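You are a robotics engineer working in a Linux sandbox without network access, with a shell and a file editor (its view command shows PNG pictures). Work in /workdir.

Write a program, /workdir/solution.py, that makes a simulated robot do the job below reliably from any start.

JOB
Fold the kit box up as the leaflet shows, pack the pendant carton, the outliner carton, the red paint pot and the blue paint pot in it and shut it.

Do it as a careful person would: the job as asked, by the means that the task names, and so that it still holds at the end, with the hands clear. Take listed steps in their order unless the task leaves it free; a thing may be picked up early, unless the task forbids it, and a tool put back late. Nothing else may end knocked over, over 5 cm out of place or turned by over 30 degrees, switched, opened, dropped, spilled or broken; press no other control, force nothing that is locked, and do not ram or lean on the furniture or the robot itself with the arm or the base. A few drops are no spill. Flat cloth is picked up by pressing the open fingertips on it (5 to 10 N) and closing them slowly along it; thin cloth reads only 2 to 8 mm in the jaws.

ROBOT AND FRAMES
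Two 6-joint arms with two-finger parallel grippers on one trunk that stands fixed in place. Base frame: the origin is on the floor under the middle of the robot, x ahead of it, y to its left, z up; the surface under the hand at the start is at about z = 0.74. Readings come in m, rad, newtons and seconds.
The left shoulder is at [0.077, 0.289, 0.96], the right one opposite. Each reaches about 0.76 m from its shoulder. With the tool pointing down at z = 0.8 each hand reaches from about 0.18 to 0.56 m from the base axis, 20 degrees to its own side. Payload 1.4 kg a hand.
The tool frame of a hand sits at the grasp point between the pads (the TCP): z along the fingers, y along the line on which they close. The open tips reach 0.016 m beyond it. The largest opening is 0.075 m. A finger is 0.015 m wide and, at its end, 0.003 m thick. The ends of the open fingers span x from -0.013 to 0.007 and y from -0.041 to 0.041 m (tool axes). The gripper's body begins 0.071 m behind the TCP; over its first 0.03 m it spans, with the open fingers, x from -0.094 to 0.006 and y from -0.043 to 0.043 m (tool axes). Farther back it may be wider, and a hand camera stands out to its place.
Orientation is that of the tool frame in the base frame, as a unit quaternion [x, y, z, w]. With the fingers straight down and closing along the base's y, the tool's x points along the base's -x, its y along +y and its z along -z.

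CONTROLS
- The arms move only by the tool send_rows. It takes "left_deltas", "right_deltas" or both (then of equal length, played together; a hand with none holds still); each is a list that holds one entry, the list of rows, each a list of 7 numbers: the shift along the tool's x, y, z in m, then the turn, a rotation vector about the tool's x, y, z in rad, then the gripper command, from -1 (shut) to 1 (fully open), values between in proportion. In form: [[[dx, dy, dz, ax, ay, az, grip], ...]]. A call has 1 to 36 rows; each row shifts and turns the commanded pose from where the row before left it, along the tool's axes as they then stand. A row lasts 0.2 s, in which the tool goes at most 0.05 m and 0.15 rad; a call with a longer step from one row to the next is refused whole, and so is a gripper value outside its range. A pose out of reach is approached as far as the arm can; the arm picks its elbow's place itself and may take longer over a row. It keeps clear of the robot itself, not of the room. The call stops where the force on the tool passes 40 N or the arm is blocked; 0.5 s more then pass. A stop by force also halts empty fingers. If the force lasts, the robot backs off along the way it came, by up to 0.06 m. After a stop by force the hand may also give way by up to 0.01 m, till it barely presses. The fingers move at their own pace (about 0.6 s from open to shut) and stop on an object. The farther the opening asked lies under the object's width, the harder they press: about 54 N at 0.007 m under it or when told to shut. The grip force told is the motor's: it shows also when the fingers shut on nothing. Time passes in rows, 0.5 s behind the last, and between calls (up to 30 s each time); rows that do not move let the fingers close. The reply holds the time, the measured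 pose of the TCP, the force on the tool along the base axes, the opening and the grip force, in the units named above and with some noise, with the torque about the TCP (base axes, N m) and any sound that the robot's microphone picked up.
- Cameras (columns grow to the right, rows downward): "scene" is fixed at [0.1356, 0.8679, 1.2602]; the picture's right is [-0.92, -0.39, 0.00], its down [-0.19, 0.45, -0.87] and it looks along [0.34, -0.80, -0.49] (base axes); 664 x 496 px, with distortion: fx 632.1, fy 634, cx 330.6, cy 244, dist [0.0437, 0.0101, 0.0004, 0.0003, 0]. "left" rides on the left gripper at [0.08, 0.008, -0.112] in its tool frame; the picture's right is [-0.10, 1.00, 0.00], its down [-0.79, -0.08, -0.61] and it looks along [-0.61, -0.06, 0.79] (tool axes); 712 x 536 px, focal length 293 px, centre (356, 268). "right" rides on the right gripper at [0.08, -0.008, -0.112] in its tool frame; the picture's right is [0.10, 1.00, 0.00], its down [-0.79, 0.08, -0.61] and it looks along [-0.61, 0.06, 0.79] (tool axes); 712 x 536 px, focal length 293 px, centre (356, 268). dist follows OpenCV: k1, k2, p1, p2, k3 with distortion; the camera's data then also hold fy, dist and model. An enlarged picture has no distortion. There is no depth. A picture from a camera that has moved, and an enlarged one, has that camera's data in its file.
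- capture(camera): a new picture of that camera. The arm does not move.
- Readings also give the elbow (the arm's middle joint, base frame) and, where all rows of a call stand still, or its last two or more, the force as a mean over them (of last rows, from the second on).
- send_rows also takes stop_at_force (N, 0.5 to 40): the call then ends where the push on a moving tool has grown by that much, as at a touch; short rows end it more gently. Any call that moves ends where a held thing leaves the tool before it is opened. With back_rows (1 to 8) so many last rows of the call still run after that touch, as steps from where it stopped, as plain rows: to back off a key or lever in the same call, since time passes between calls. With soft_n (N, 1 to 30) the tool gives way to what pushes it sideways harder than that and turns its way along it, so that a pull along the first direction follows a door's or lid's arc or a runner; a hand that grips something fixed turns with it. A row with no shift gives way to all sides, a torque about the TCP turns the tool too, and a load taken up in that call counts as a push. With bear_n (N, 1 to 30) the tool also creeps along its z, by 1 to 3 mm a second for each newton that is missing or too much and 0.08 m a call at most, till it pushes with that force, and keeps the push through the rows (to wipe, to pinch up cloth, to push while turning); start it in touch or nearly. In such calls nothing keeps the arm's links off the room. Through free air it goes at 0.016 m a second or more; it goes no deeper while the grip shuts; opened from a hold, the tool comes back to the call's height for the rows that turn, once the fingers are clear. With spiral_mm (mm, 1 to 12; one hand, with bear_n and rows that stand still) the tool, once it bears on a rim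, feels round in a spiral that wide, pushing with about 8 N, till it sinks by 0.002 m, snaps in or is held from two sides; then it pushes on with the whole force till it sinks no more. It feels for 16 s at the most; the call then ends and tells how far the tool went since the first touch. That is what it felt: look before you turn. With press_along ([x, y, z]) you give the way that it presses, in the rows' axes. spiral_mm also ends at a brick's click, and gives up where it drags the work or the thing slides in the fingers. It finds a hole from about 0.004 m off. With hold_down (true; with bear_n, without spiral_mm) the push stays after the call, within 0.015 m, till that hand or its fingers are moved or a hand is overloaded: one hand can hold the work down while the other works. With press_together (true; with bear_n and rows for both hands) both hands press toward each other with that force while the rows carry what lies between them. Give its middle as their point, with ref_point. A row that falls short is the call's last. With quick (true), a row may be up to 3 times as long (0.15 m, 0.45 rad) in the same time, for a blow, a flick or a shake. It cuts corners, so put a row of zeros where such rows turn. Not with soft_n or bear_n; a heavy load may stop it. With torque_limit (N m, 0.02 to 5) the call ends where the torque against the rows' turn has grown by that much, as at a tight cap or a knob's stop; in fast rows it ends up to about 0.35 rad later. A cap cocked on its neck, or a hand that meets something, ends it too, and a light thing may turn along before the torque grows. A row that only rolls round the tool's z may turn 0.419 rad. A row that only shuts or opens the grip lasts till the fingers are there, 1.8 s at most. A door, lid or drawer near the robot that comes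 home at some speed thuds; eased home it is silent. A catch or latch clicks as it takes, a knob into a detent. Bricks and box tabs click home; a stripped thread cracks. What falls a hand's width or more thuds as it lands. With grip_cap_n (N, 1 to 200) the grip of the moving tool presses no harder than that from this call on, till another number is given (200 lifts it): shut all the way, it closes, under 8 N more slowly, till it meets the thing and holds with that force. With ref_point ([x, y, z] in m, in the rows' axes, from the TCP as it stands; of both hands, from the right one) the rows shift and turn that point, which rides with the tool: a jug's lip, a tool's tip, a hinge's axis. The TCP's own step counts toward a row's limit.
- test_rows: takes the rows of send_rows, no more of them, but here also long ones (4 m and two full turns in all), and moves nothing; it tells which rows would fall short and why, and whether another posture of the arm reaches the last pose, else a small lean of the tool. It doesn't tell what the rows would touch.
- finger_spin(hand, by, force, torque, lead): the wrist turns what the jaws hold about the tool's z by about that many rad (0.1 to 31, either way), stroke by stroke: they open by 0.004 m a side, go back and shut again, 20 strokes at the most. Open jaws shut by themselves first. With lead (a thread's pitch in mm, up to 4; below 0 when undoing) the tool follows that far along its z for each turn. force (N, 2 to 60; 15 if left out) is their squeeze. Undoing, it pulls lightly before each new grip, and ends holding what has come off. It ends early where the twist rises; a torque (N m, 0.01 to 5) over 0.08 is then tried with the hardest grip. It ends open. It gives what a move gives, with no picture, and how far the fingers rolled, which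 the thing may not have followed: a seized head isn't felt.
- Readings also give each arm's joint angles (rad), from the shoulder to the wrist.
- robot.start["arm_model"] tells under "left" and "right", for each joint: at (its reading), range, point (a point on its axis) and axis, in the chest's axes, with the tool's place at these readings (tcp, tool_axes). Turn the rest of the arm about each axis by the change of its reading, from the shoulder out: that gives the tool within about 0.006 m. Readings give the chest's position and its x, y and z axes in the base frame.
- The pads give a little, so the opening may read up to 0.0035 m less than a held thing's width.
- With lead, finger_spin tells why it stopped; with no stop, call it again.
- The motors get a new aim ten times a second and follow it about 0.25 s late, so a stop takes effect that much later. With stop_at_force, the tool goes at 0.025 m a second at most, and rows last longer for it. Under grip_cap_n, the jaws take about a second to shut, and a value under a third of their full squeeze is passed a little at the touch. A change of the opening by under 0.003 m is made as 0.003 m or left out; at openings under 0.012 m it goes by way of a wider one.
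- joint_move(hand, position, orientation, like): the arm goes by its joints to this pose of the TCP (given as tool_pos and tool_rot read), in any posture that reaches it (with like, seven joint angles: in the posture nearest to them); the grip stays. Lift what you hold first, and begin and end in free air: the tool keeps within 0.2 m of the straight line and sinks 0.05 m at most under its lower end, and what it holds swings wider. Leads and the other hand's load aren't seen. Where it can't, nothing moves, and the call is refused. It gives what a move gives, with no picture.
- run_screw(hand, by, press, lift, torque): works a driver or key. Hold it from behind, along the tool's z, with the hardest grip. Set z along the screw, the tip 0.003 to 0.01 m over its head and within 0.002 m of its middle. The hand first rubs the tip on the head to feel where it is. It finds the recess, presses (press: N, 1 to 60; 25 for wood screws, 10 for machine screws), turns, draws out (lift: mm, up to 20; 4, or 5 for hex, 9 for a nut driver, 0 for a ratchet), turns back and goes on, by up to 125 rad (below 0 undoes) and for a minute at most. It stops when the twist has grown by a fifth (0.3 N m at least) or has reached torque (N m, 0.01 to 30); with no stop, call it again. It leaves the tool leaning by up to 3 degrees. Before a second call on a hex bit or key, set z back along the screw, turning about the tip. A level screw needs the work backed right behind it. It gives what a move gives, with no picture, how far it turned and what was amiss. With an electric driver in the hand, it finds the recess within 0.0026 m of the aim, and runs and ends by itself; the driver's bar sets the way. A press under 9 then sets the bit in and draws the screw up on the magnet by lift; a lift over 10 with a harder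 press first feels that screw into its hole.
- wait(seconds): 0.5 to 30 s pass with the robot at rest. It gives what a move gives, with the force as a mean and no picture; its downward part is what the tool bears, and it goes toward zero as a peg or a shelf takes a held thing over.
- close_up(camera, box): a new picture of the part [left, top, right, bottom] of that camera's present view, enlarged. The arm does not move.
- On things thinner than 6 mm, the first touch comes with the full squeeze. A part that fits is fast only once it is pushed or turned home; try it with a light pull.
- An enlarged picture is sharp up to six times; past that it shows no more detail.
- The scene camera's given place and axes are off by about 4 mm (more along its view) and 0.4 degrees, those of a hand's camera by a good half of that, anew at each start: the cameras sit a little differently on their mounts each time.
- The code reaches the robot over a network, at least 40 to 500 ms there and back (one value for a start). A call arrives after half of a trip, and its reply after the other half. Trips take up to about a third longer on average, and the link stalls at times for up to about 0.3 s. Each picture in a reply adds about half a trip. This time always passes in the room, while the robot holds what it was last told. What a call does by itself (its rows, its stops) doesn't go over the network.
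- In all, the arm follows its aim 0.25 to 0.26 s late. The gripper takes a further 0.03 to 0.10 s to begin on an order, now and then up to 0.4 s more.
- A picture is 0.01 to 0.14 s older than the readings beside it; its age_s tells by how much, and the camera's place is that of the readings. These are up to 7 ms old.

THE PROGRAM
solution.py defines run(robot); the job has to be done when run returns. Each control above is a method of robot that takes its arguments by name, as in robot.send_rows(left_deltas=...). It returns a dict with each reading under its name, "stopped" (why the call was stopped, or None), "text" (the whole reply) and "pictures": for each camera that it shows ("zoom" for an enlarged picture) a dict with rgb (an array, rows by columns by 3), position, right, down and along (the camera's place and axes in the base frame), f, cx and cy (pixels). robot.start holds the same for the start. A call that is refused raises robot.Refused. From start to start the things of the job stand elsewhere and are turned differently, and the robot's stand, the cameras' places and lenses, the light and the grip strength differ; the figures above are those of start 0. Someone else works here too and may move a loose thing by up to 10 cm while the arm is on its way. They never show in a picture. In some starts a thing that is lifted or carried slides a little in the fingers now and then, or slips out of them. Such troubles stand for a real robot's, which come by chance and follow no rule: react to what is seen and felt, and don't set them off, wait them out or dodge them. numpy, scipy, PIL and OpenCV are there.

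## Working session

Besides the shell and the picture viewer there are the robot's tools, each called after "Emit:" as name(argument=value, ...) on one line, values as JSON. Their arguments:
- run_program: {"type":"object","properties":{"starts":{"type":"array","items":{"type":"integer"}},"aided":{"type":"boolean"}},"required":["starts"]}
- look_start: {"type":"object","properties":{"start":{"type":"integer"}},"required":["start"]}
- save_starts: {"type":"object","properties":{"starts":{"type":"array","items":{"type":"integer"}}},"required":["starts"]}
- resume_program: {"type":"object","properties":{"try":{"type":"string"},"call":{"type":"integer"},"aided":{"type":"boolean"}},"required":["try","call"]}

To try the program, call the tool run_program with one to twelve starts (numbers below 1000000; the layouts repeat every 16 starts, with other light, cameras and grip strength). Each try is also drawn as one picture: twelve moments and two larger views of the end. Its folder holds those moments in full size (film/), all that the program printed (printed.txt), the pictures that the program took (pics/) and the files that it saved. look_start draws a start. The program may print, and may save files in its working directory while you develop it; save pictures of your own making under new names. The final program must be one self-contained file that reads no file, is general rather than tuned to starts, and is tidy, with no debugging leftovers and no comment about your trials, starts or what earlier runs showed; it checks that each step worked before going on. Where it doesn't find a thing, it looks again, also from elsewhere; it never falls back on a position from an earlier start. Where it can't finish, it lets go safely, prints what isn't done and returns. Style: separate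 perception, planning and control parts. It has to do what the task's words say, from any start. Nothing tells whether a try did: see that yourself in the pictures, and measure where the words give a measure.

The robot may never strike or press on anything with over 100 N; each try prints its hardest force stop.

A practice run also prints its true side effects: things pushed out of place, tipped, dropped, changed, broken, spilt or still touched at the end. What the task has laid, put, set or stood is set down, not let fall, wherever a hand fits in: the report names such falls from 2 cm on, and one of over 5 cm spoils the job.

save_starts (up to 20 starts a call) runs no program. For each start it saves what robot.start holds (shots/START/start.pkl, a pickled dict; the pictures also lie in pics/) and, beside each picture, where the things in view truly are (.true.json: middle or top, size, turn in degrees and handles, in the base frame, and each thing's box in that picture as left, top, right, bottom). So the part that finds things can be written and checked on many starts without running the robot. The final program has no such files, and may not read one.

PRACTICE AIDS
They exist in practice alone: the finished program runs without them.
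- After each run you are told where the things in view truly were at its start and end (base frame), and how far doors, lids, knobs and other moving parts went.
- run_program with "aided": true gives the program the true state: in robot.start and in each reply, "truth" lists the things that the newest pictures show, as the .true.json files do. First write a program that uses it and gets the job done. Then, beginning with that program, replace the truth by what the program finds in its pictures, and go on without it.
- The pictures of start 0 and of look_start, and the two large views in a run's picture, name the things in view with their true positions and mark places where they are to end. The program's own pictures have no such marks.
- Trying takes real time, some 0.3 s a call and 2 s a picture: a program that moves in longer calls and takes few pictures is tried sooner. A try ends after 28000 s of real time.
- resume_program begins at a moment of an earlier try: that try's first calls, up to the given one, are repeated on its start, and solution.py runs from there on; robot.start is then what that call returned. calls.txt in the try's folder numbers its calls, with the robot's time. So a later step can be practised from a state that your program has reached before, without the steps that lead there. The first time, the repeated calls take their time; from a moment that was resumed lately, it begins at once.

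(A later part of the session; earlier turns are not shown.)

View /tmp/inbox086.png

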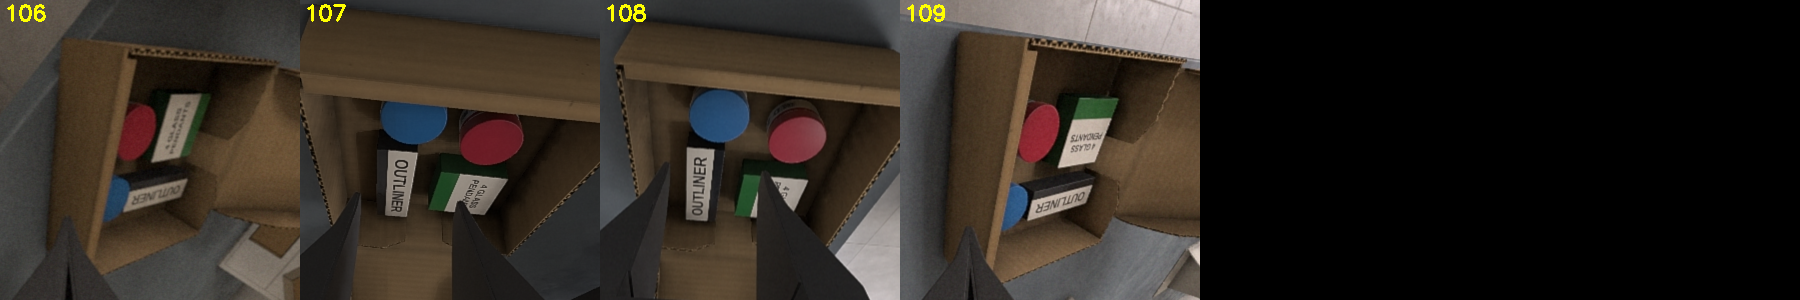

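View /tmp/ends086.png

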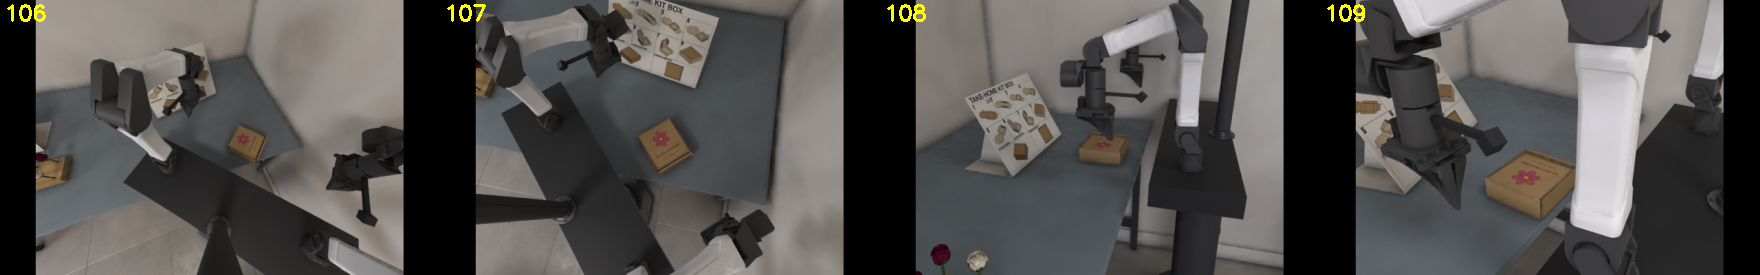

